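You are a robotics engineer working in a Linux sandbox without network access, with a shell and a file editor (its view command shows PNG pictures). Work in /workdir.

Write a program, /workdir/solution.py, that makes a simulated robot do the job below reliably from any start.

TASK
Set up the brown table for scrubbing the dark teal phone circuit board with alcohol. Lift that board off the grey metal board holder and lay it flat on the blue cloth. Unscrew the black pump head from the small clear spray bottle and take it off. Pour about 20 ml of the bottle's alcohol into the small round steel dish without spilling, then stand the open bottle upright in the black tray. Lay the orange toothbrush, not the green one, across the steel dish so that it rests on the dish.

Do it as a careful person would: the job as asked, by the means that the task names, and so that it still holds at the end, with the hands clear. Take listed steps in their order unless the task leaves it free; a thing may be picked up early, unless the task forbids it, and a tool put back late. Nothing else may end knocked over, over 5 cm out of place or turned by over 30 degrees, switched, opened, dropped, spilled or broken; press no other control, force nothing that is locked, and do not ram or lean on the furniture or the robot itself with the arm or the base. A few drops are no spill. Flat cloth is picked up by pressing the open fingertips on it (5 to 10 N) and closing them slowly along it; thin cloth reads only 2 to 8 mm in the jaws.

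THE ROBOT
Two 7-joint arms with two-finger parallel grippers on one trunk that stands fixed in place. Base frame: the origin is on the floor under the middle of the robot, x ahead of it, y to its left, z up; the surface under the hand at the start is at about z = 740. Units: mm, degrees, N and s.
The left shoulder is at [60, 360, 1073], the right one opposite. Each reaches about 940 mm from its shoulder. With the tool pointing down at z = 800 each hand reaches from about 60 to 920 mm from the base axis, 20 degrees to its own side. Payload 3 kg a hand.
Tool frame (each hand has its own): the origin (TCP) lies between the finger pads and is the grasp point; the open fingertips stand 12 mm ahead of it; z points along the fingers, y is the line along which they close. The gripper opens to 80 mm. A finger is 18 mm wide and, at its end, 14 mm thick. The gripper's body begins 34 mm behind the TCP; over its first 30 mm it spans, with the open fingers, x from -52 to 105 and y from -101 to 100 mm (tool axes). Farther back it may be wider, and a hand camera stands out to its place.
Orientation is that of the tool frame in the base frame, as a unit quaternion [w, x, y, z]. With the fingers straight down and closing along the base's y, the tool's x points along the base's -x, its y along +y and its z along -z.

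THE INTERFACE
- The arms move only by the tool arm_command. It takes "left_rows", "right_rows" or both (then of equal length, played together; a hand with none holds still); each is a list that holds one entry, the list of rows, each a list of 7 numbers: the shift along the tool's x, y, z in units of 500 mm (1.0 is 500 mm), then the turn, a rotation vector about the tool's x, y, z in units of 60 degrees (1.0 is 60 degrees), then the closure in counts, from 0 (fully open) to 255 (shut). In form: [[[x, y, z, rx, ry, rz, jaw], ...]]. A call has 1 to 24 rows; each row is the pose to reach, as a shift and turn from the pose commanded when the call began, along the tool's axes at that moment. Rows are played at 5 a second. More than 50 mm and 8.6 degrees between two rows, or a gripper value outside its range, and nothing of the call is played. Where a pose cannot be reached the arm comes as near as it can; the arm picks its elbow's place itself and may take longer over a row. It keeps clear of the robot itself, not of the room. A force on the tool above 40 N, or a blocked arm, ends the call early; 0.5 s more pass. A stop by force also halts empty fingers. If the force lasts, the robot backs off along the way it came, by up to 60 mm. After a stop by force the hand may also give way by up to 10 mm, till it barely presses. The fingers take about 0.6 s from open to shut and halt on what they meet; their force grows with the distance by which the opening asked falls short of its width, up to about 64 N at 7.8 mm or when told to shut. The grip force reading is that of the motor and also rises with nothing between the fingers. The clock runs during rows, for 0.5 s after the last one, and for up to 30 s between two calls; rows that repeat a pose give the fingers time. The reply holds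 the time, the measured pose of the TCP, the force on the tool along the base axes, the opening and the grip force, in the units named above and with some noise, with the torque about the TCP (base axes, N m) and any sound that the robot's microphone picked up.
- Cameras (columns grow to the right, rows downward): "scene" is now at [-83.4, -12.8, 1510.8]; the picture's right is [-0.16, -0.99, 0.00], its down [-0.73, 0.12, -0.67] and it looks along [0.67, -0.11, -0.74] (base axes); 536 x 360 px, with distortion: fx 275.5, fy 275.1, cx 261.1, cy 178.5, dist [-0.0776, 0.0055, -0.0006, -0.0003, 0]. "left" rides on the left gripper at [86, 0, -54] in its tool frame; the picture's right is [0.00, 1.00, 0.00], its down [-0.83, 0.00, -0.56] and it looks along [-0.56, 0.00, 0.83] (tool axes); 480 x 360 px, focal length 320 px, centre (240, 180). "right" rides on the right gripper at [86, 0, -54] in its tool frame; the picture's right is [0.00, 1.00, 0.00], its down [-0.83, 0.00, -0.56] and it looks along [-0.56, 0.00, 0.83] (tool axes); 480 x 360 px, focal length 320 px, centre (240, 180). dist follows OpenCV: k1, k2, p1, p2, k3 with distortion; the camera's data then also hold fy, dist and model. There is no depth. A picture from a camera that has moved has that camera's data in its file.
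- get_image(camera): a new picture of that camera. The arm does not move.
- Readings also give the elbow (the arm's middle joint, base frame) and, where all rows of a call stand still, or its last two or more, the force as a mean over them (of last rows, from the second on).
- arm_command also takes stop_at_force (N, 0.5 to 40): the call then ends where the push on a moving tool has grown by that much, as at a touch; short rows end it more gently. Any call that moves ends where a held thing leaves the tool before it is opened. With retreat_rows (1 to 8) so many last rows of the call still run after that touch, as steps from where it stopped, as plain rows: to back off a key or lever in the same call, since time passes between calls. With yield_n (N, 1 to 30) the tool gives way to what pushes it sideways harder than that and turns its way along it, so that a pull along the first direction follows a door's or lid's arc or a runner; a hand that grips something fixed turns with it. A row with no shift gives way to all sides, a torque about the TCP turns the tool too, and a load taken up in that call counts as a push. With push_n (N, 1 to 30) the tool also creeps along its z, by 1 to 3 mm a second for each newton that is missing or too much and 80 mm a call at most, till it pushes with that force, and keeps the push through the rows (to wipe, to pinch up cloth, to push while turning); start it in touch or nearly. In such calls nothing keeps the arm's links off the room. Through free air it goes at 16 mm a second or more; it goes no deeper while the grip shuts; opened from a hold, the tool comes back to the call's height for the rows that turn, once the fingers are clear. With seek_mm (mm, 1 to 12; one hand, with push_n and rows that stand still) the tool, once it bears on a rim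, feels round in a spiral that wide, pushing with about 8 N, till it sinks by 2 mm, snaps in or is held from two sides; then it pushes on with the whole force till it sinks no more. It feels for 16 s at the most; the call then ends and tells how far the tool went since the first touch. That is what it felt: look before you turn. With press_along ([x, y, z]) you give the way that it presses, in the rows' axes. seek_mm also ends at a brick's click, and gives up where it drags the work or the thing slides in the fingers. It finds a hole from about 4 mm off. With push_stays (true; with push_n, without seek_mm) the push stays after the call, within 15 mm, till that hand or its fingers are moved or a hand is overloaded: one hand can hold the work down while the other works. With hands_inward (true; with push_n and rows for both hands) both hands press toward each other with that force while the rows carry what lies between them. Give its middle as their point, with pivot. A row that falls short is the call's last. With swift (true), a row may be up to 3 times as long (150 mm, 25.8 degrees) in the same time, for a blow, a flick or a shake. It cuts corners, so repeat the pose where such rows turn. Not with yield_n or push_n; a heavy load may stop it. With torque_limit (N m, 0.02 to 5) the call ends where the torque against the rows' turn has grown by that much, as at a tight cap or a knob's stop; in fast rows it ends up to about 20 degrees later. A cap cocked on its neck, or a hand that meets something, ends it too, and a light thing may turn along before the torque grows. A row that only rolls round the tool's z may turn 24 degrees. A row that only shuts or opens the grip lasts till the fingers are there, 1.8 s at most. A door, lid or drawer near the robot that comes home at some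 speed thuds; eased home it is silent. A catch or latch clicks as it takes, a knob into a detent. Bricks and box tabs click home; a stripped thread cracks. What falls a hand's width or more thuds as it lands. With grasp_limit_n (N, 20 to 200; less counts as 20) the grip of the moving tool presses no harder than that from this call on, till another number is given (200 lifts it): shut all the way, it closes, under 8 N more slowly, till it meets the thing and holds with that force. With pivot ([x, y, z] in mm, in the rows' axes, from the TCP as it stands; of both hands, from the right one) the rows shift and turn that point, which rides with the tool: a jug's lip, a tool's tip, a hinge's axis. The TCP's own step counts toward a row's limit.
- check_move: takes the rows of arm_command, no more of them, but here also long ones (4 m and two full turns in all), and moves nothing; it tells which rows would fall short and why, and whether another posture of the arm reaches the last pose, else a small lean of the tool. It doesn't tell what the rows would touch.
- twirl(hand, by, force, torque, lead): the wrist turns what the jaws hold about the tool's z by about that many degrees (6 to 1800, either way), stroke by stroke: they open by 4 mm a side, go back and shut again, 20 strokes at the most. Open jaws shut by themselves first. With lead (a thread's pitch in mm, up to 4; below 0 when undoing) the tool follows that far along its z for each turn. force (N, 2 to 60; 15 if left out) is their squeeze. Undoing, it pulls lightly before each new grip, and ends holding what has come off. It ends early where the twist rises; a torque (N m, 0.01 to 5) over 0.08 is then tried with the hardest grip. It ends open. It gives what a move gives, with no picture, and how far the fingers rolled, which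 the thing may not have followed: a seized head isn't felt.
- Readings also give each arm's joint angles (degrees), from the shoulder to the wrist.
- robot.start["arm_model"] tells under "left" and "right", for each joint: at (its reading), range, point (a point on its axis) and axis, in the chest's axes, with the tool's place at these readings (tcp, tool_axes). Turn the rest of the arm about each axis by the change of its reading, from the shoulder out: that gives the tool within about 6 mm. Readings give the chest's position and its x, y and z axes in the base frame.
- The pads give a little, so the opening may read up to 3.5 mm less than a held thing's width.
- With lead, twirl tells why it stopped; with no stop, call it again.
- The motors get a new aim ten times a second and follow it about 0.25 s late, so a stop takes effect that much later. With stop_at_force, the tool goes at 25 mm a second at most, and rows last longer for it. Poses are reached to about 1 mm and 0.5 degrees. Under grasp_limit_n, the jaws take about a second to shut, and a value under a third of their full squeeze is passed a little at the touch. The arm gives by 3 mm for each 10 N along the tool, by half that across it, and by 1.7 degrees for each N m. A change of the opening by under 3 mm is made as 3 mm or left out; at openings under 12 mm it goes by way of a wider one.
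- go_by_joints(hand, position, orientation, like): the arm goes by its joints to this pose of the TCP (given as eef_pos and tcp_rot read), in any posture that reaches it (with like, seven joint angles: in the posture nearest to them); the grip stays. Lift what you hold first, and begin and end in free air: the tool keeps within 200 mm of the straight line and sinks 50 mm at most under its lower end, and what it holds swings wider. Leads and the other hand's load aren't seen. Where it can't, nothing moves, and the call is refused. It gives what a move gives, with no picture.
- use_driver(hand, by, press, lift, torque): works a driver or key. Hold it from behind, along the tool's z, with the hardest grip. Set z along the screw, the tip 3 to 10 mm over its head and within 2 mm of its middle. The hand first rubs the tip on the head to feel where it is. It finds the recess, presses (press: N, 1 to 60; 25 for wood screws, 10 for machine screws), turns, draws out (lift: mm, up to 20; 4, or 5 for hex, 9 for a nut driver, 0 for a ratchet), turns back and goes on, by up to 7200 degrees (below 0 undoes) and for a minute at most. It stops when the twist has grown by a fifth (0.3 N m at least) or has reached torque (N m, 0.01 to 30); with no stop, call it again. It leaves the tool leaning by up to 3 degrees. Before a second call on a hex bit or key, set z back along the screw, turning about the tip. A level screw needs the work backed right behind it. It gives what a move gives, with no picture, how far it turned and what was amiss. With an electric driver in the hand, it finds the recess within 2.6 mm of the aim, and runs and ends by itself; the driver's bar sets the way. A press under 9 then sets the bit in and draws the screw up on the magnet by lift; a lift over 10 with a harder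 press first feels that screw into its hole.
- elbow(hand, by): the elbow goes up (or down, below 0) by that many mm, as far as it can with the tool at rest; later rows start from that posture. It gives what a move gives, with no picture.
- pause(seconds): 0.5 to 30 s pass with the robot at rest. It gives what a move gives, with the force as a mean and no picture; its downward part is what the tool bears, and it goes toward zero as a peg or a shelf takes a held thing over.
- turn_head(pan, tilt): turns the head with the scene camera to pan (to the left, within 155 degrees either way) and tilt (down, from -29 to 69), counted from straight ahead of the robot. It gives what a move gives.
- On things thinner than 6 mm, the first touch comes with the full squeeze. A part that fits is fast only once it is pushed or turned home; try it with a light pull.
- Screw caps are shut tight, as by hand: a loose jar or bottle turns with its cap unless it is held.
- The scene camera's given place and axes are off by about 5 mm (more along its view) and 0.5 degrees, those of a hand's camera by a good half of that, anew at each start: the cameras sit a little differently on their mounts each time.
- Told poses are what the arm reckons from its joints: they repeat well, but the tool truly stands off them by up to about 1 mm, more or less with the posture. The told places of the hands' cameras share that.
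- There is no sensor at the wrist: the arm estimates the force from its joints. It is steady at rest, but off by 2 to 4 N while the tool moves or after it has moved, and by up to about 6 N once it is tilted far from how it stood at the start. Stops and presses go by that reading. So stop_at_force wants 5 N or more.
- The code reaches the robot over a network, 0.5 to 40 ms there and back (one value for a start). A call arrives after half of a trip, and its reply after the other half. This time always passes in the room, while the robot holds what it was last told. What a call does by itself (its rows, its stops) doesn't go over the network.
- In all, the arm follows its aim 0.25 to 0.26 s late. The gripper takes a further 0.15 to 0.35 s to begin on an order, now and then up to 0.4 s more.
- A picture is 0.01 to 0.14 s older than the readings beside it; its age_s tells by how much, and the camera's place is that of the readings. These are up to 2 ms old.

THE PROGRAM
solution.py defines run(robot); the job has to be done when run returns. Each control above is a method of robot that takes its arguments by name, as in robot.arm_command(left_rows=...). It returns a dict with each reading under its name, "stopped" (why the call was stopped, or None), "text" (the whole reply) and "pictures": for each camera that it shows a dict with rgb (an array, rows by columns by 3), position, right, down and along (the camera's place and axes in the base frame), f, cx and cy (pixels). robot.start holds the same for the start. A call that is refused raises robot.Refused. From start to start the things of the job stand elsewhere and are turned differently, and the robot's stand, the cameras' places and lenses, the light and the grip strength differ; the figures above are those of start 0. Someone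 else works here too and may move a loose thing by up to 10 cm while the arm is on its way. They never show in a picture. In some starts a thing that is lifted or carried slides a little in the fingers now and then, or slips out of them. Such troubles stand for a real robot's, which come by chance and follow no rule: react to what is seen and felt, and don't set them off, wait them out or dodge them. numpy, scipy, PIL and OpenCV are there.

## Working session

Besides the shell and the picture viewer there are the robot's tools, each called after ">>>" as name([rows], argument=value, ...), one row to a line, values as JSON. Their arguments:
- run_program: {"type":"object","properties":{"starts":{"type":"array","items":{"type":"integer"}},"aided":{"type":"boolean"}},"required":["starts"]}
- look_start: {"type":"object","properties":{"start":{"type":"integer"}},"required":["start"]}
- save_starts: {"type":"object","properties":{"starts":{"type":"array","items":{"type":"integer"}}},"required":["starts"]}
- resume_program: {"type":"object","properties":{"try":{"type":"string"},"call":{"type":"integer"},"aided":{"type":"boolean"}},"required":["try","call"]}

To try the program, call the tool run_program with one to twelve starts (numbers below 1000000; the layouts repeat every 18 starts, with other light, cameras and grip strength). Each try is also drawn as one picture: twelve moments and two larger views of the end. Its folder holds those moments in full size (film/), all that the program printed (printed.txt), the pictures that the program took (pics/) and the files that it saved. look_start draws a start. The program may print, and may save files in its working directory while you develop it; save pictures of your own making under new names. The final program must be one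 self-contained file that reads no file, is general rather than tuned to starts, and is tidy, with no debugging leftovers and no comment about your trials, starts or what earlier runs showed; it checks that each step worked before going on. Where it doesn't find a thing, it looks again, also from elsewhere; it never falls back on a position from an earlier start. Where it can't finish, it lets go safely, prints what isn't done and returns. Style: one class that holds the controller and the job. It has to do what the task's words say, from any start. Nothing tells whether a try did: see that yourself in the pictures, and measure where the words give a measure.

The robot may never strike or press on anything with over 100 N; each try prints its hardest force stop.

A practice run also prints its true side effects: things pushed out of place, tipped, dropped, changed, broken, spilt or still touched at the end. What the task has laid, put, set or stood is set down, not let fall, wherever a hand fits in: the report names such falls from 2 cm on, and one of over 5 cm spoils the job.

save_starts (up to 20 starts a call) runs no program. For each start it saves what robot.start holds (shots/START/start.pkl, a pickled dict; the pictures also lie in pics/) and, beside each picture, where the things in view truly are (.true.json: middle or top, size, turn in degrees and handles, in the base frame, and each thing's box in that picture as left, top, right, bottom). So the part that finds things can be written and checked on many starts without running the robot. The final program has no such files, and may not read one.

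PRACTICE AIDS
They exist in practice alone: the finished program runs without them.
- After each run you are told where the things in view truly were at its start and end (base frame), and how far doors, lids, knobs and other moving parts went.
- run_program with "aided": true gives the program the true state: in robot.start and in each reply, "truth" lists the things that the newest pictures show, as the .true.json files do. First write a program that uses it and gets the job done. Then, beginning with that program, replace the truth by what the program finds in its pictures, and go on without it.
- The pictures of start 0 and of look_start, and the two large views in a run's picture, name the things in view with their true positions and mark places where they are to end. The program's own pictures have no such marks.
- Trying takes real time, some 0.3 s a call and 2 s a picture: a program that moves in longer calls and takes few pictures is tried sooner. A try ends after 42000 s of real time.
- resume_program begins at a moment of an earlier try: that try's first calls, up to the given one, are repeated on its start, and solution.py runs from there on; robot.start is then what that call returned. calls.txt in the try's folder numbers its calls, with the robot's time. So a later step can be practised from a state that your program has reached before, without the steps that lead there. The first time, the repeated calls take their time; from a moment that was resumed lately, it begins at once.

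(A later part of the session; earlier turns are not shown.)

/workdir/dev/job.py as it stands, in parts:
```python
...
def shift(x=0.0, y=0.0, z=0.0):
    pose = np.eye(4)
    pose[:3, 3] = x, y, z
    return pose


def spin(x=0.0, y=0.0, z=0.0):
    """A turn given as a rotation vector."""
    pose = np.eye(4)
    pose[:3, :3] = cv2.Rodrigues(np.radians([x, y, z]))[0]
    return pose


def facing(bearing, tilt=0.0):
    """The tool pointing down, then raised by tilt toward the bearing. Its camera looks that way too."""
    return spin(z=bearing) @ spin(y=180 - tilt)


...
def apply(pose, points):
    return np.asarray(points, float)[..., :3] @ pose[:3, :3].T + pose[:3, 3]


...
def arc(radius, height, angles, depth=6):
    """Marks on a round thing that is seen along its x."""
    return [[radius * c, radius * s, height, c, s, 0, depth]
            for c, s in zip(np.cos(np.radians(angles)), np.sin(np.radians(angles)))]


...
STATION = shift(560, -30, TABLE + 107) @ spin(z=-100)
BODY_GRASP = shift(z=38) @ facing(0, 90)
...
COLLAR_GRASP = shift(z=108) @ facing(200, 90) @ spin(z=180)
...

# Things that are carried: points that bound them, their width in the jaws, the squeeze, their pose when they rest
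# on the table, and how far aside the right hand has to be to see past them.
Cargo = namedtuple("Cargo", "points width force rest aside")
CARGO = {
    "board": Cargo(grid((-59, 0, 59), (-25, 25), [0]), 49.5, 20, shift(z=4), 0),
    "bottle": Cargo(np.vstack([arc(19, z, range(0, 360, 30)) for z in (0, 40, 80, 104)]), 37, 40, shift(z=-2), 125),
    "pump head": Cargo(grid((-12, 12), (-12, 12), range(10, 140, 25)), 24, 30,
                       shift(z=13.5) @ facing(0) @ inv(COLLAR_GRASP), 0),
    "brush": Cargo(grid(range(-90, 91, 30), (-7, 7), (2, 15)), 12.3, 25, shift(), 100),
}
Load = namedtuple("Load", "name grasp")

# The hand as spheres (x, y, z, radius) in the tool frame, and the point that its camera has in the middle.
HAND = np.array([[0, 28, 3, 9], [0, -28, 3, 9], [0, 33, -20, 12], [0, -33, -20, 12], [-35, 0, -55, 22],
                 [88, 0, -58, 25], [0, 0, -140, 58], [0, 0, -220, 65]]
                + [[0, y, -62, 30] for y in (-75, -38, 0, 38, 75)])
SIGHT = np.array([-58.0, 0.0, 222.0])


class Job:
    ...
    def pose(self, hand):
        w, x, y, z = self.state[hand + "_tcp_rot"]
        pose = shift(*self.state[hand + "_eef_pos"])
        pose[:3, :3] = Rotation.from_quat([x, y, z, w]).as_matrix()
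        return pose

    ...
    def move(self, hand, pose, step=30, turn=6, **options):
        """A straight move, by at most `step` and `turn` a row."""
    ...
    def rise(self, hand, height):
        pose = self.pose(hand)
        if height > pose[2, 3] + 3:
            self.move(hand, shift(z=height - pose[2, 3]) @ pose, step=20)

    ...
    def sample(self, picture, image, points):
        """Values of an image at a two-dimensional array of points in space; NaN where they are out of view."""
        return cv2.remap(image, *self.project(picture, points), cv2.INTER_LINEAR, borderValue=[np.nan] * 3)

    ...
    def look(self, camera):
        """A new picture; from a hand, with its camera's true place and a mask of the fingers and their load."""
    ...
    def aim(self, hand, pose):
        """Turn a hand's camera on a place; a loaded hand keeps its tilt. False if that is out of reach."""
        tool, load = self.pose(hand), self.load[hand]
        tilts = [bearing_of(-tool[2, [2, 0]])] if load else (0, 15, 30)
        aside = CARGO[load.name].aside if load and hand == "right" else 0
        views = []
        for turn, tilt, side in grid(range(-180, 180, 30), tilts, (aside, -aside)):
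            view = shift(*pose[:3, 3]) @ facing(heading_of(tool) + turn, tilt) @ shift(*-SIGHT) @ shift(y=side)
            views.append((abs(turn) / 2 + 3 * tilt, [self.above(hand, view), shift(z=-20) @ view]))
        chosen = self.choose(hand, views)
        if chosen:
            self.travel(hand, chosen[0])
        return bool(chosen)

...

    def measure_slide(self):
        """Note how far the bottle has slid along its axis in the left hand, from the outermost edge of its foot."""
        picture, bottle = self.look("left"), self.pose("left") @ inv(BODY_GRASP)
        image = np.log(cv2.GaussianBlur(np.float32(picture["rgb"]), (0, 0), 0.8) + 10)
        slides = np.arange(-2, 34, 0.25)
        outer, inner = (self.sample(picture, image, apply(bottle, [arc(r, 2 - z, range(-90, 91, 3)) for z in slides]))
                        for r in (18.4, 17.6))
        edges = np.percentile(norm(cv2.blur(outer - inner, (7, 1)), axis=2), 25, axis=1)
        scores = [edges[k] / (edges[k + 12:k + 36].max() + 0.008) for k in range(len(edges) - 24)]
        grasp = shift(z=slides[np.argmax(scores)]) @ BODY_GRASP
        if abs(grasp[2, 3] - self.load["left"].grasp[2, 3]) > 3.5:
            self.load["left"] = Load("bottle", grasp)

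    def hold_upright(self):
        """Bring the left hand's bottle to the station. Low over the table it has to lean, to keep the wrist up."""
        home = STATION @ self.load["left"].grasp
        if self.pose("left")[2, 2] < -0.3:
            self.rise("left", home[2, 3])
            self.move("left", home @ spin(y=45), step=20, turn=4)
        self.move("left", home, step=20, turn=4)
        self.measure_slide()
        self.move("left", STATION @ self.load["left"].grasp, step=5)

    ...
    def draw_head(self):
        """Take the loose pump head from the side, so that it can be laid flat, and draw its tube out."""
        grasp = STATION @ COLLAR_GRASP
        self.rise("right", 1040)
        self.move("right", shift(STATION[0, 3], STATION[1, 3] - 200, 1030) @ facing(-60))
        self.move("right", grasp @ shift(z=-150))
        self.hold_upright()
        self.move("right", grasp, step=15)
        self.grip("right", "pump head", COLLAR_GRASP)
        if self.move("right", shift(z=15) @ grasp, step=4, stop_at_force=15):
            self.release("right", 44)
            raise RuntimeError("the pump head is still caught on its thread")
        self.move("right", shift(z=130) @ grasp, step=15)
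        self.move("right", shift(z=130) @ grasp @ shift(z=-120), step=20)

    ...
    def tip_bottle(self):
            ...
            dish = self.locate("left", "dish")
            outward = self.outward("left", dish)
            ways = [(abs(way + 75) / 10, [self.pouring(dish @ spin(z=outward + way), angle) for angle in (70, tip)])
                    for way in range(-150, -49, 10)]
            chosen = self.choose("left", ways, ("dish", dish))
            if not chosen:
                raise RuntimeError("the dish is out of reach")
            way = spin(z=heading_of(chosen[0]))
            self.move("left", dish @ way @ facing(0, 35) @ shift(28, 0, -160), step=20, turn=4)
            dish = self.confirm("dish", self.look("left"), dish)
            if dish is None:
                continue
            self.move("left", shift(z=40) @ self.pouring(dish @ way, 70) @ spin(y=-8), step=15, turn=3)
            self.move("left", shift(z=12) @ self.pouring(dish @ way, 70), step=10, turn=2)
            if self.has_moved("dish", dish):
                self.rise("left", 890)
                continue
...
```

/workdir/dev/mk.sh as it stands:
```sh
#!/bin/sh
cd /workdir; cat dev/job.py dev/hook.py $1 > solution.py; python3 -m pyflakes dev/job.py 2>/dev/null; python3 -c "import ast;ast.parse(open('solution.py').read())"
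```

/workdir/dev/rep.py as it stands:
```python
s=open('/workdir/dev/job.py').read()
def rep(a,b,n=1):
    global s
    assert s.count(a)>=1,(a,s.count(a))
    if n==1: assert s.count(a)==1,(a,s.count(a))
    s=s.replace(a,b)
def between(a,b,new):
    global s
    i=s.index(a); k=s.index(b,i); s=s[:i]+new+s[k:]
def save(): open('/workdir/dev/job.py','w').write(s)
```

>>> run_program(starts=[9,15,17,0,1,2], aided=true)

```text
start 9: the program ran to its end; ended at 340 s after 193 calls; force stops 0; side effects: none; picture: runs/028_start9/film.png
truly, at the start (base frame, mm): phone mainboard middle [521.0, 246.0, 766.0], turned -90.0 degrees; microfibre cloth middle [703.0, -2.0, 743.0], its own corners [[605.0, 91.0, 743.0], [609.0, -95.0, 743.0], [795.0, -92.0, 743.0], [791.0, 93.0, 743.0]], 100% lying open; small spray bottle middle [500.0, -104.0, 792.0], turned -90.0 degrees; steel parts dish middle [427.0, 0.0, 749.0], turned -36.0 degrees; black board tray top [511.0, -405.0, 744.0], turned 35.0 degrees; toothbrush middle [333.0, -344.0, 748.0], turned 75.0 degrees; spray button middle [500.0, -104.0, 865.0], slid to -0.0 (shut 0.0, open 4.0); spray pump head middle [500.0, -104.0, 800.0], turned -90.0 degrees; cleaner lid middle [759.0, -490.0, 856.0], turned to -0.0 degrees (shut 0.0, open 105.0); right holder jaw middle [521.0, 217.0, 757.0], slid to 0.0 (shut -4.0, open 16.0); chip clamp lever middle [469.0, 229.0, 757.0], turned to 0.0 degrees (shut 0.0, open 80.0); circuit board holder middle [501.0, 246.0, 752.0], turned -90.0 degrees; board tray middle [511.0, -405.0, 747.0], turned 35.0 degrees; left holder jaw middle [521.0, 275.0, 757.0], slid to 0.0 (shut -4.0, open 16.0); ultrasonic cleaner middle [760.0, -490.0, 796.0], turned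 -90.0 degrees; chip clamp slider middle [473.0, 291.0, 757.0], slid to 0.0 (shut 0.0, open 20.0)
truly, at the end (base frame, mm): phone mainboard middle [704.0, -2.0, 747.0], turned 30.0 degrees; microfibre cloth middle [703.0, -2.0, 743.0], its own corners [[605.0, 91.0, 743.0], [609.0, -94.0, 743.0], [795.0, -92.0, 743.0], [790.0, 93.0, 743.0]], 100% lying open; small spray bottle middle [513.0, -402.0, 796.0], turned -100.0 degrees; steel parts dish middle [427.0, -1.0, 749.0], turned -36.0 degrees; black board tray top [511.0, -405.0, 744.0], turned 35.0 degrees; toothbrush middle [426.0, 21.0, 761.0], turned 90.0 degrees; board tray middle [511.0, -405.0, 747.0], turned 35.0 degrees; holder screw knob middle [521.0, 289.0, 751.0], turned to 0.0 degrees (shut -480.0, open 1920.0); left holder jaw middle [521.0, 275.0, 757.0], slid to 0.0 (shut -4.0, open 16.0); circuit board holder middle [501.0, 246.0, 752.0], turned -90.0 degrees; cleaner lid middle [759.0, -490.0, 856.0], turned to -0.0 degrees (shut 0.0, open 105.0); cleaner start button middle [692.0, -551.0, 780.0], slid to -0.0 (shut 0.0, open 2.0)
truly, parts that move: spray button slides from 0 (shut) to 4 (open) mm: -0 at the start, -0 to -0 on the way, -0 at the end; cleaner lid turns from 0 (shut) to 105 (open) degrees: -0 at the start, -0 to -0 on the way, -0 at the end; right holder jaw slides from -4 (shut) to 16 (open) mm: 0 at the start, 0 to 0 on the way, -0 at the end; chip clamp lever turns from 0 (shut) to 80 (open) degrees: 0 at the start, 0 to 0 on the way, 0 at the end; left holder jaw slides from -4 (shut) to 16 (open) mm: 0 at the start, 0 to 0 on the way, 0 at the end; chip clamp slider slides from 0 (shut) to 20 (open) mm: 0 at the start, 0 to 0 on the way, 0 at the end; cleaner start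 button slides from 0 (shut) to 2 (open) mm: -0 at the start, -0 to -0 on the way, -0 at the end; holder screw knob turns from -480 (shut) to 1920 (open) degrees: 0 at the start, 0 to 0 on the way, 0 at the end
[199] inhand bottle left off [1, 0, -4] tilt 55
[205]   slide 38.0 -> 38.0 true 42.1
[221] inhand bottle left off [1, 0, -9] tilt 0
[221]   slide 38.0 -> 46.5 true 47.4
[258] inhand bottle right off [3, 0, -2] tilt 1
[294] MOVED brush [40, -36, 0]
[294]   brush #27 REJ 0.11 at [ 332 -339  740] err [-40, 40, 0]
[300] MOVED brush [5, -3, 0]
Done; about 22 ml are in the dish.
# t 340.3 levels 43.125 21.5 tips [95.4] least {'boar': 0.77, 'clot': 0.68, 'bott': 0.84, 'dish': 0.93, 'tray': 0.67, 'open': 0.93, 'brus': 0.84}

start 15: the program ran to its end; ended at 319 s after 190 calls; force stops 0; side effects: none; picture: runs/028_start15/film.png
truly, at the start (base frame, mm): phone mainboard middle [571.0, 266.0, 766.0], turned -90.0 degrees; microfibre cloth middle [753.0, -2.0, 743.0], its own corners [[655.0, 91.0, 743.0], [659.0, -95.0, 743.0], [845.0, -92.0, 743.0], [841.0, 94.0, 743.0]], 100% lying open; small spray bottle middle [550.0, -84.0, 792.0], turned -90.0 degrees; steel parts dish middle [597.0, 16.0, 749.0], turned -3.0 degrees; black board tray top [572.0, -404.0, 744.0], turned 72.0 degrees; toothbrush middle [415.0, -344.0, 748.0], turned 103.0 degrees; right holder jaw middle [571.0, 237.0, 757.0], slid to 0.0 (shut -4.0, open 16.0); chip clamp lever middle [519.0, 249.0, 757.0], turned to 0.0 degrees (shut 0.0, open 80.0); circuit board holder middle [551.0, 266.0, 752.0], turned -90.0 degrees; left holder jaw middle [571.0, 295.0, 757.0], slid to 0.0 (shut -4.0, open 16.0); chip clamp slider middle [523.0, 312.0, 757.0], slid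 to 0.0 (shut 0.0, open 20.0); holder screw knob middle [571.0, 309.0, 751.0], turned to 0.0 degrees (shut -480.0, open 1920.0); spray pump head middle [550.0, -84.0, 800.0], turned -90.0 degrees; board tray middle [572.0, -404.0, 747.0], turned 72.0 degrees; flat precision screwdriver middle [806.0, 144.0, 746.0], turned 14.0 degrees; cross precision screwdriver middle [821.0, 190.0, 746.0], turned -6.0 degrees
truly, at the end (base frame, mm): phone mainboard middle [754.0, -6.0, 747.0], turned -62.0 degrees; microfibre cloth middle [753.0, -2.0, 743.0], its own corners [[657.0, 90.0, 743.0], [659.0, -94.0, 743.0], [843.0, -90.0, 743.0], [842.0, 94.0, 743.0]], 100% lying open; small spray bottle middle [573.0, -398.0, 796.0], turned -94.0 degrees; steel parts dish middle [597.0, 17.0, 749.0], turned -2.0 degrees; black board tray top [572.0, -404.0, 744.0], turned 73.0 degrees; toothbrush middle [596.0, 26.0, 761.0], turned 105.0 degrees; board tray middle [572.0, -404.0, 747.0], turned 73.0 degrees; holder screw knob middle [571.0, 309.0, 751.0], turned to 0.0 degrees (shut -480.0, open 1920.0); left holder jaw middle [571.0, 295.0, 757.0], slid to 0.0 (shut -4.0, open 16.0); circuit board holder middle [551.0, 266.0, 752.0], turned -90.0 degrees
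truly, parts that move: right holder jaw slides from -4 (shut) to 16 (open) mm: 0 at the start, 0 to 0 on the way, 0 at the end; chip clamp lever turns from 0 (shut) to 80 (open) degrees: 0 at the start, 0 to 0 on the way, 0 at the end; left holder jaw slides from -4 (shut) to 16 (open) mm: 0 at the start, 0 to 0 on the way, 0 at the end; chip clamp slider slides from 0 (shut) to 20 (open) mm: 0 at the start, 0 to 0 on the way, 0 at the end; holder screw knob turns from -480 (shut) to 1920 (open) degrees: 0 at the start, 0 to 0 on the way, 0 at the end; cleaner lid turns from 0 (shut) to 105 (open) degrees: -0 at the start, -0 to -0 on the way, -0 at the end; cleaner start button slides from 0 (shut) to 2 (open) mm: -0 at the start, -0 to -0 on the way, -0 at the end; spray button slides from 0 (shut) to 4 (open) mm: -0 at the start, -0 to -0 on the way, -0 at the end
[233] inhand bottle right off [1, 0, -3] tilt 1
[261]   open bottle #24 REJ 0.77 at [ 573 -387  744] err [0, 10, 0]
Trouble: the bottle is not seen standing in the tray.
Done; about 18 ml are in the dish.
# t 319.4 levels 46.25 28.25 tips [93.9] least {'boar': 0.75, 'clot': 0.8, 'bott': 0.96, 'dish': 0.82, 'tray': 0.71, 'open': 0.99, 'brus': 0.72}

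start 17: the program ran to its end; ended at 329 s after 194 calls; force stops 0; side effects: none; picture: runs/028_start17/film.png
truly, at the start (base frame, mm): phone mainboard middle [621.0, 253.0, 766.0], turned -90.0 degrees; microfibre cloth middle [803.0, -2.0, 743.0], its own corners [[705.0, 91.0, 743.0], [709.0, -95.0, 743.0], [895.0, -92.0, 743.0], [891.0, 93.0, 743.0]], 100% lying open; small spray bottle middle [600.0, -97.0, 792.0], turned -90.0 degrees; steel parts dish middle [616.0, -1.0, 749.0], turned -60.0 degrees; black board tray top [640.0, -360.0, 744.0], turned -150.0 degrees; toothbrush middle [528.0, -170.0, 748.0], turned 177.0 degrees; spray button middle [600.0, -97.0, 865.0], slid to -0.0 (shut 0.0, open 4.0); spray pump head middle [600.0, -97.0, 800.0], turned -90.0 degrees; chip clamp lever middle [569.0, 236.0, 757.0], turned to 0.0 degrees (shut 0.0, open 80.0); right holder jaw middle [621.0, 224.0, 757.0], slid to 0.0 (shut -4.0, open 16.0); board tray middle [640.0, -360.0, 747.0], turned -150.0 degrees; chip clamp slider middle [573.0, 298.0, 757.0], slid to 0.0 (shut 0.0, open 20.0); left holder jaw middle [621.0, 282.0, 757.0], slid to 0.0 (shut -4.0, open 16.0); circuit board holder middle [601.0, 253.0, 752.0], turned -90.0 degrees; holder screw knob middle [621.0, 296.0, 751.0], turned to 0.0 degrees (shut -480.0, open 1920.0); cleaner lid middle [859.0, -490.0, 856.0], turned to -0.0 degrees (shut 0.0, open 105.0)
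truly, at the end (base frame, mm): phone mainboard middle [806.0, -5.0, 747.0], turned -60.0 degrees; microfibre cloth middle [803.0, -2.0, 743.0], its own corners [[706.0, 90.0, 743.0], [709.0, -95.0, 743.0], [894.0, -91.0, 743.0], [891.0, 93.0, 743.0]], 100% lying open; small spray bottle middle [638.0, -355.0, 796.0], turned -75.0 degrees; steel parts dish middle [616.0, -1.0, 749.0], turned -59.0 degrees; black board tray top [640.0, -360.0, 744.0], turned -150.0 degrees; toothbrush middle [610.0, 12.0, 761.0], turned 120.0 degrees
truly, parts that move: spray button slides from 0 (shut) to 4 (open) mm: -0 at the start, -0 to -0 on the way, -0 at the end; chip clamp lever turns from 0 (shut) to 80 (open) degrees: 0 at the start, 0 to 0 on the way, 0 at the end; right holder jaw slides from -4 (shut) to 16 (open) mm: 0 at the start, 0 to 0 on the way, -0 at the end; chip clamp slider slides from 0 (shut) to 20 (open) mm: 0 at the start, 0 to 0 on the way, 0 at the end; left holder jaw slides from -4 (shut) to 16 (open) mm: 0 at the start, 0 to 0 on the way, -0 at the end; holder screw knob turns from -480 (shut) to 1920 (open) degrees: 0 at the start, 0 to 0 on the way, -0 at the end; cleaner lid turns from 0 (shut) to 105 (open) degrees: -0 at the start, -0 to -0 on the way, -0 at the end; cleaner start button slides from 0 (shut) to 2 (open) mm: -0 at the start, -0 to -0 on the way, -0 at the end
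[156]   slide 38.0 -> 42.25 true 37.8
[200] inhand bottle left off [0, 0, 5] tilt 55
[205]   slide 42.25 -> 38.25 true 37.6
[219] inhand bottle left off [1, 0, 0] tilt 0
[282] MOVED brush [36, -55, 0]
[282]   brush #28 REJ 0.10 at [ 528 -178  740] err [-35, 47, 0]
Done; about 19 ml are in the dish.
# t 328.7 levels 59.625 40.375 tips [88.5] least {'boar': 0.74, 'clot': 0.8, 'bott': 0.89, 'dish': 0.92, 'tray': 0.67, 'open': 0.98, 'brus': 0.67}

start 0: the program ran to its end; ended at 366 s after 274 calls; force stops 0; side effects: none; picture: runs/028_start0/film.png
truly, at the start (base frame, mm): phone mainboard middle [549.0, 350.0, 766.0], turned -90.0 degrees; microfibre cloth middle [703.0, 48.0, 743.0], its own corners [[605.0, 141.0, 743.0], [609.0, -45.0, 743.0], [795.0, -42.0, 743.0], [791.0, 143.0, 743.0]], 100% lying open; small spray bottle middle [528.0, 0.0, 792.0], turned -90.0 degrees; steel parts dish middle [447.0, 62.0, 749.0], turned -167.0 degrees; black board tray top [694.0, -191.0, 744.0], turned -112.0 degrees; toothbrush middle [438.0, -250.0, 748.0], turned -76.0 degrees; spray pump head middle [528.0, 0.0, 800.0], turned -90.0 degrees; right holder jaw middle [549.0, 321.0, 757.0], slid to 0.0 (shut -4.0, open 16.0); flat precision screwdriver middle [756.0, 194.0, 746.0], turned 14.0 degrees; cross precision screwdriver middle [771.0, 240.0, 746.0], turned -6.0 degrees; circuit board holder middle [529.0, 350.0, 752.0], turned -90.0 degrees; left holder jaw middle [549.0, 379.0, 757.0], slid to 0.0 (shut -4.0, open 16.0); holder screw knob middle [549.0, 393.0, 751.0], turned to 0.0 degrees (shut -480.0, open 1920.0); cotton swab middle [726.0, 368.0, 742.0], turned -96.0 degrees; chip clamp slider middle [501.0, 395.0, 757.0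], slid to 0.0 (shut 0.0, open 20.0); cotton swab middle [688.0, 429.0, 742.0], turned -138.0 degrees
truly, at the end (base frame, mm): phone mainboard middle [707.0, 44.0, 747.0], turned -61.0 degrees; microfibre cloth middle [702.0, 48.0, 743.0], its own corners [[607.0, 140.0, 743.0], [608.0, -44.0, 743.0], [791.0, -39.0, 743.0], [792.0, 143.0, 743.0]], 100% lying open; small spray bottle middle [540.0, -161.0, 792.0], turned -107.0 degrees; steel parts dish middle [447.0, 62.0, 749.0], turned -167.0 degrees; black board tray top [694.0, -191.0, 744.0], turned -112.0 degrees; toothbrush middle [438.0, -250.0, 748.0], turned -76.0 degrees; left holder jaw middle [549.0, 379.0, 757.0], slid to -0.0 (shut -4.0, open 16.0); holder screw knob middle [549.0, 393.0, 751.0], turned to -0.0 degrees (shut -480.0, open 1920.0); circuit board holder middle [529.0, 350.0, 752.0], turned -90.0 degrees; right holder jaw middle [549.0, 321.0, 757.0], slid to -0.0 (shut -4.0, open 16.0); cleaner start button middle [693.0, -501.0, 780.0], slid to -0.0 (shut 0.0, open 2.0); cleaner lid middle [759.0, -440.0, 856.0], turned to -0.0 degrees (shut 0.0, open 105.0)
truly, parts that move: right holder jaw slides from -4 (shut) to 16 (open) mm: 0 at the start, 0 to 0 on the way, -0 at the end; left holder jaw slides from -4 (shut) to 16 (open) mm: 0 at the start, 0 to 0 on the way, -0 at the end; holder screw knob turns from -480 (shut) to 1920 (open) degrees: 0 at the start, 0 to 0 on the way, -0 at the end; chip clamp slider slides from 0 (shut) to 20 (open) mm: 0 at the start, 0 to 0 on the way, 0 at the end; cleaner lid turns from 0 (shut) to 105 (open) degrees: -0 at the start, -0 to -0 on the way, -0 at the end; cleaner start button slides from 0 (shut) to 2 (open) mm: -0 at the start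, -0 to -0 on the way, -0 at the end; chip clamp lever turns from 0 (shut) to 80 (open) degrees: 0 at the start, 0 to 0 on the way, 0 at the end; spray button slides from 0 (shut) to 4 (open) mm: -0 at the start, -0 to -0 on the way, -0 at the end
[149]   slide 38.0 -> 53.0 true 37.6
[195] inhand bottle left off [1, 0, 16] tilt 55
[198]   dish #16 REJ none
[203]   dish #18 REJ none
[208]   dish #20 REJ none
[213]   dish #22 REJ none
Trouble: the dish is not where it was seen.
[219]   dish #24 REJ none
[224]   dish #26 REJ none
[229]   dish #28 REJ none
[234]   dish #30 REJ none
Trouble: the dish is not where it was seen.
[240]   dish #32 REJ none
[245]   dish #34 REJ none
[250]   dish #36 REJ none
[255]   dish #38 REJ none
Trouble: the dish is not where it was seen.
[261]   dish #40 REJ none
[266]   dish #42 REJ none
[271]   dish #44 REJ none
[276]   dish #46 REJ none
Trouble: the dish is not where it was seen.
[281]   dish #48 REJ none
[286]   dish #50 REJ none
[292]   dish #52 REJ none
[296]   dish #54 REJ none
Trouble: the dish is not where it was seen.
[302]   dish #56 REJ none
[307]   dish #58 REJ none
[312]   dish #60 REJ none
[317]   dish #62 REJ none
Trouble: the dish is not where it was seen.
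[324]   slide 53.0 -> 37.0 true 37.9
Not done: pouring the alcohol; standing the bottle in the tray; laying the toothbrush across the dish.
# t 366.5 levels 56.875 56.875 tips None least {'boar': 0.69, 'clot': 0.68, 'bott': 0.89, 'dish': 0.91}

start 1: the program ran to its end; ended at 329 s after 183 calls; force stops 0; side effects: none; picture: runs/028_start1/film.png
truly, at the start (base frame, mm): phone mainboard middle [621.0, 221.0, 766.0], turned -90.0 degrees; microfibre cloth middle [803.0, -52.0, 743.0], its own corners [[705.0, 41.0, 743.0], [709.0, -145.0, 743.0], [895.0, -142.0, 743.0], [891.0, 43.0, 743.0]], 100% lying open; small spray bottle middle [600.0, -129.0, 792.0], turned -90.0 degrees; steel parts dish middle [620.0, 79.0, 749.0], turned 16.0 degrees; black board tray top [651.0, -495.0, 744.0], turned 29.0 degrees; toothbrush middle [702.0, -288.0, 748.0], turned 52.0 degrees; spray button middle [600.0, -129.0, 865.0], slid to -0.0 (shut 0.0, open 4.0); spray pump head middle [600.0, -129.0, 800.0], turned -90.0 degrees; right holder jaw middle [621.0, 192.0, 757.0], slid to 0.0 (shut -4.0, open 16.0); left holder jaw middle [621.0, 250.0, 757.0], slid to 0.0 (shut -4.0, open 16.0); chip clamp lever middle [569.0, 204.0, 757.0], turned to 0.0 degrees (shut 0.0, open 80.0); circuit board holder middle [601.0, 221.0, 752.0], turned -90.0 degrees; holder screw knob middle [621.0, 264.0, 751.0], turned to 0.0 degrees (shut -480.0, open 1920.0); chip clamp slider middle [573.0, 266.0, 757.0], slid to 0.0 (shut 0.0, open 20.0); cotton swab middle [788.0, 329.0, 742.0], turned -138.0 degrees; cotton swab middle [826.0, 268.0, 742.0], turned -96.0 degrees
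truly, at the end (base frame, mm): phone mainboard middle [786.0, -41.0, 747.0], turned -2.0 degrees; microfibre cloth middle [803.0, -52.0, 743.0], its own corners [[705.0, 41.0, 743.0], [709.0, -145.0, 743.0], [895.0, -142.0, 743.0], [891.0, 43.0, 743.0]], 100% lying open; small spray bottle middle [654.0, -491.0, 796.0], turned -110.0 degrees; steel parts dish middle [620.0, 79.0, 749.0], turned 15.0 degrees; black board tray top [651.0, -495.0, 744.0], turned 29.0 degrees; toothbrush middle [630.0, 83.0, 761.0], turned 15.0 degrees; board tray middle [651.0, -495.0, 747.0], turned 29.0 degrees
truly, parts that move: spray button slides from 0 (shut) to 4 (open) mm: -0 at the start, -0 to -0 on the way, -0 at the end; right holder jaw slides from -4 (shut) to 16 (open) mm: 0 at the start, 0 to 0 on the way, 0 at the end; left holder jaw slides from -4 (shut) to 16 (open) mm: 0 at the start, 0 to 0 on the way, 0 at the end; chip clamp lever turns from 0 (shut) to 80 (open) degrees: 0 at the start, 0 to 0 on the way, 0 at the end; holder screw knob turns from -480 (shut) to 1920 (open) degrees: 0 at the start, 0 to 0 on the way, 0 at the end; chip clamp slider slides from 0 (shut) to 20 (open) mm: 0 at the start, 0 to 0 on the way, 0 at the end; cleaner lid turns from 0 (shut) to 105 (open) degrees: -0 at the start, -0 to -0 on the way, -0 at the end
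Done; about 21 ml are in the dish.
# t 329.3 levels 57.375 36.5 tips [89.6] least {'boar': 0.78, 'clot': 0.82, 'bott': 0.86, 'dish': 0.94, 'tray': 0.66, 'open': 0.94, 'brus': 0.85}

start 2: the program ran to its end; ended at 321 s after 185 calls; force stops 0; side effects: none; picture: runs/028_start2/film.png
truly, at the start (base frame, mm): phone mainboard middle [605.0, 250.0, 766.0], turned -90.0 degrees; microfibre cloth middle [753.0, -52.0, 743.0], its own corners [[655.0, 41.0, 743.0], [659.0, -145.0, 743.0], [845.0, -142.0, 743.0], [841.0, 43.0, 743.0]], 100% lying open; small spray bottle middle [584.0, -100.0, 792.0], turned -90.0 degrees; steel parts dish middle [420.0, 161.0, 749.0], turned -44.0 degrees; black board tray top [896.0, -299.0, 744.0], turned -174.0 degrees; toothbrush middle [429.0, -263.0, 748.0], turned -160.0 degrees; spray button middle [584.0, -100.0, 865.0], slid to -0.0 (shut 0.0, open 4.0); spray pump head middle [584.0, -100.0, 800.0], turned -90.0 degrees; chip clamp lever middle [553.0, 233.0, 757.0], turned to 0.0 degrees (shut 0.0, open 80.0); right holder jaw middle [605.0, 221.0, 757.0], slid to 0.0 (shut -4.0, open 16.0); circuit board holder middle [585.0, 250.0, 752.0], turned -90.0 degrees; chip clamp slider middle [557.0, 295.0, 757.0], slid to 0.0 (shut 0.0, open 20.0); left holder jaw middle [605.0, 279.0, 757.0], slid to 0.0 (shut -4.0, open 16.0); holder screw knob middle [605.0, 293.0, 751.0], turned to 0.0 degrees (shut -480.0, open 1920.0); flat precision screwdriver middle [806.0, 94.0, 746.0], turned 14.0 degrees; cross precision screwdriver middle [821.0, 140.0, 746.0], turned -6.0 degrees
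truly, at the end (base frame, mm): phone mainboard middle [756.0, -56.0, 747.0], turned -60.0 degrees; microfibre cloth middle [753.0, -51.0, 743.0], its own corners [[657.0, 40.0, 743.0], [659.0, -144.0, 743.0], [844.0, -140.0, 743.0], [842.0, 44.0, 743.0]], 100% lying open; small spray bottle middle [901.0, -298.0, 796.0], turned -161.0 degrees; steel parts dish middle [420.0, 161.0, 749.0], turned -44.0 degrees; black board tray top [896.0, -299.0, 744.0], turned -174.0 degrees; toothbrush middle [420.0, 149.0, 761.0], turned -90.0 degrees
truly, parts that move: spray button slides from 0 (shut) to 4 (open) mm: -0 at the start, -0 to -0 on the way, -0 at the end; chip clamp lever turns from 0 (shut) to 80 (open) degrees: 0 at the start, 0 to 0 on the way, 0 at the end; right holder jaw slides from -4 (shut) to 16 (open) mm: 0 at the start, 0 to 0 on the way, 0 at the end; chip clamp slider slides from 0 (shut) to 20 (open) mm: 0 at the start, 0 to 0 on the way, 0 at the end; left holder jaw slides from -4 (shut) to 16 (open) mm: 0 at the start, 0 to 0 on the way, 0 at the end; holder screw knob turns from -480 (shut) to 1920 (open) degrees: 0 at the start, 0 to 0 on the way, 0 at the end; cleaner lid turns from 0 (shut) to 105 (open) degrees: -0 at the start, -0 to -0 on the way, -0 at the end; stencil tin lid turns from 0 (shut) to 110 (open) degrees: -0 at the start, -0 to -0 on the way, -0 at the end
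Done; about 21 ml are in the dish.
# t 321.1 levels 46.25 25.625 tips [94.0] least {'boar': 0.76, 'clot': 0.85, 'bott': 0.96, 'dish': 0.91, 'tray': 0.71, 'open': 0.98, 'brus': 0.68}
```

```bash
cd /workdir && grep -n "look\|slide" runs/028_start0/trace.txt | sed -n 8,26p; cat > /tmp/v.py <<'EOF'
exec(open('/workdir/dev/off.py').read())
from PIL import Image
L=pickle.load(open('/workdir/runs/028_start0/log.pkl','rb'))
M=[e for e in L if e['tag'].startswith('measure')]
L17=pickle.load(open('/workdir/runs/028_start17/log.pkl','rb'))
M17=[e for e in L17 if e['tag'].startswith('measure')]
L9=pickle.load(open('/workdir/runs/028_start9/log.pkl','rb'))
M9=[e for e in L9 if e['tag'].startswith('measure')]
ims=[M[0],M[1],L[16],M17[1],M9[2],M9[3]]
o=np.vstack([np.hstack([e['pic']['rgb'] for e in ims[k:k+3]]) for k in (0,3)])
Image.fromarray(o).save('/tmp/o.png')
EOF
python3 /tmp/v.py
```

```text
33:[48] look 7 scene survey: L[ 389  490 1099] R[ 390 -490 1100]
35:[54] look 8 right locate:bottle L[ 389  489 1099] R[468 -12 962]
39:[56] look 9 right approach:bottle L[ 389  489 1099] R[528   0 903]
42:[58] look 10 right approach:bottle L[ 389  490 1099] R[527   0 862]
52:[74] look 11 left read_level: L[585 117 946] R[560 -30 949]
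56:[77] look 12 left read_level: L[586 117 939] R[560 -30 949]
63:[86] look 13 left measure_slide: L[560 -29 885] R[559 -30 949]
64:[86]   slide 38.0 -> 38.0 true 38.0
72:[149] look 14 left measure_slide: L[560 -30 884] R[ 586 -178  954]
73:[149]   slide 38.0 -> 53.0 true 37.6
92:[195] look 15 left locate:dish L[476 222 941] R[ 389 -490 1100]
95:[198] look 16 left tip_bottle: L[518 154 854] R[ 389 -490 1100]
100:[201] look 17 left locate:dish L[554 203 941] R[ 390 -490 1100]
103:[203] look 18 left tip_bottle: L[521 155 855] R[ 389 -490 1100]
108:[206] look 19 left locate:dish L[555 204 940] R[ 389 -490 1100]
111:[208] look 20 left tip_bottle: L[518 154 855] R[ 389 -490 1100]
116:[211] look 21 left locate:dish L[553 202 939] R[ 390 -490 1100]
119:[213] look 22 left tip_bottle: L[518 154 855] R[ 389 -490 1100]
125:[217] look 23 left locate:dish L[555 201 941] R[ 390 -490 1100]
```

View /tmp/o.png

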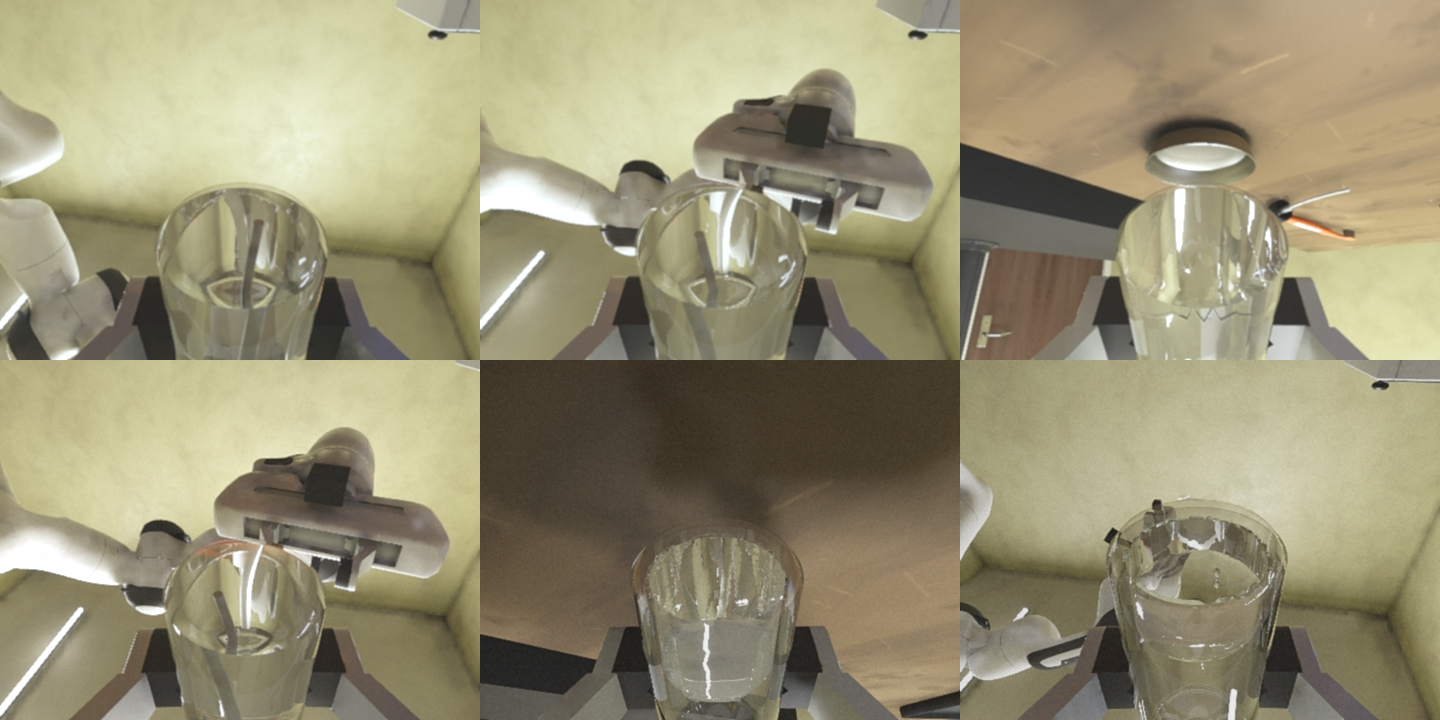

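```bash
cd /workdir && cat > /tmp/p1.py <<'EOF'
exec(open('/workdir/dev/rep.py').read())
between('''    def measure_slide(self):''','''    def hold_upright(self):''','''    def measure_slide(self):
        """Note how far the bottle has slid along its axis in the left hand, from the outermost edge of its foot.

        A change counts only if that edge stays put while the hand turns against the background.
        """
        slides, edges = np.arange(-2, 34, 0.25), np.inf
        for again in (False, True):
            if again:
                self.move("left", self.pose("left") @ spin(y=-5), turn=2)
            picture, bottle = self.look("left"), self.pose("left") @ inv(BODY_GRASP)
            image = np.log(cv2.GaussianBlur(np.float32(picture["rgb"]), (0, 0), 0.8) + 10)
            rims = [apply(bottle, [arc(radius, 2 - z, range(-90, 91, 3)) for z in slides]) for radius in (18.4, 17.6)]
            step = cv2.blur(self.sample(picture, image, rims[0]) - self.sample(picture, image, rims[1]), (7, 1))
            edges = np.minimum(edges, np.percentile(norm(step, axis=2), 25, axis=1))
            scores = [edges[k] / (edges[k + 12:k + 36].max() + 0.008) for k in range(len(edges) - 24)]
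            grasp = shift(z=slides[np.argmax(scores)]) @ BODY_GRASP
            if abs(grasp[2, 3] - self.load["left"].grasp[2, 3]) < 3:
                return
        self.load["left"] = Load("bottle", grasp)

''')
rep('''        self.rise("right", 1040)
        self.move("right", shift(STATION''','''        self.rise("right", 1040)
        self.hold_upright()
        self.move("right", shift(STATION''')
rep('''        self.move("right", grasp @ shift(z=-150))
        self.hold_upright()
''','''        self.move("right", grasp @ shift(z=-150))
''')
rep('''# Things that are carried: points that bound them, their width in the jaws, the squeeze, their pose when they rest
# on the table, and how far aside the right hand has to be to see past them.
Cargo = namedtuple("Cargo", "points width force rest aside")''','''# Things that are carried: points that bound them, their width in the jaws, the squeeze, their pose on the table.
Cargo = namedtuple("Cargo", "points width force rest")''')
rep('''49.5, 20, shift(z=4), 0),''','''49.5, 20, shift(z=4)),''')
rep('''shift(z=-2), 125),''','''shift(z=-2)),''')
rep('''inv(COLLAR_GRASP), 0),''','''inv(COLLAR_GRASP)),''')
rep('''shift(), 100),''','''shift()),''')
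rep('''# The hand as spheres (x, y, z, radius) in the tool frame, and the point that its camera has in the middle.
''','''# In the tool frame: the hand as spheres (x, y, z, radius), a point that its camera sees well, and how far that
# point has to be moved to show past a load.
''')
rep('''SIGHT = np.array([-58.0, 0.0, 222.0])
''','''SIGHT = np.array([-58.0, 0.0, 222.0])
PAST = {("left", "bottle"): (60, 0, 0), ("right", "bottle"): (0, 125, 0), ("right", "brush"): (0, 100, 0)}
''')
rep('''        aside = CARGO[load.name].aside if load and hand == "right" else 0
''','''        x, y, z = SIGHT + PAST.get((hand, load and load.name), 0)
''')
rep('''tilts, (aside, -aside)):''','''tilts, (y, -y)):''')
rep(''' @ shift(*-SIGHT) @ shift(y=side)''',''' @ shift(-x, side, -z)''')
rep('''facing(0, 35) @ shift(28, 0, -160)''','''facing(0, 35) @ shift(-20, 0, -150)''')
save()
EOF
python3 /tmp/p1.py && dev/mk.sh
```

```text
(no output)
```

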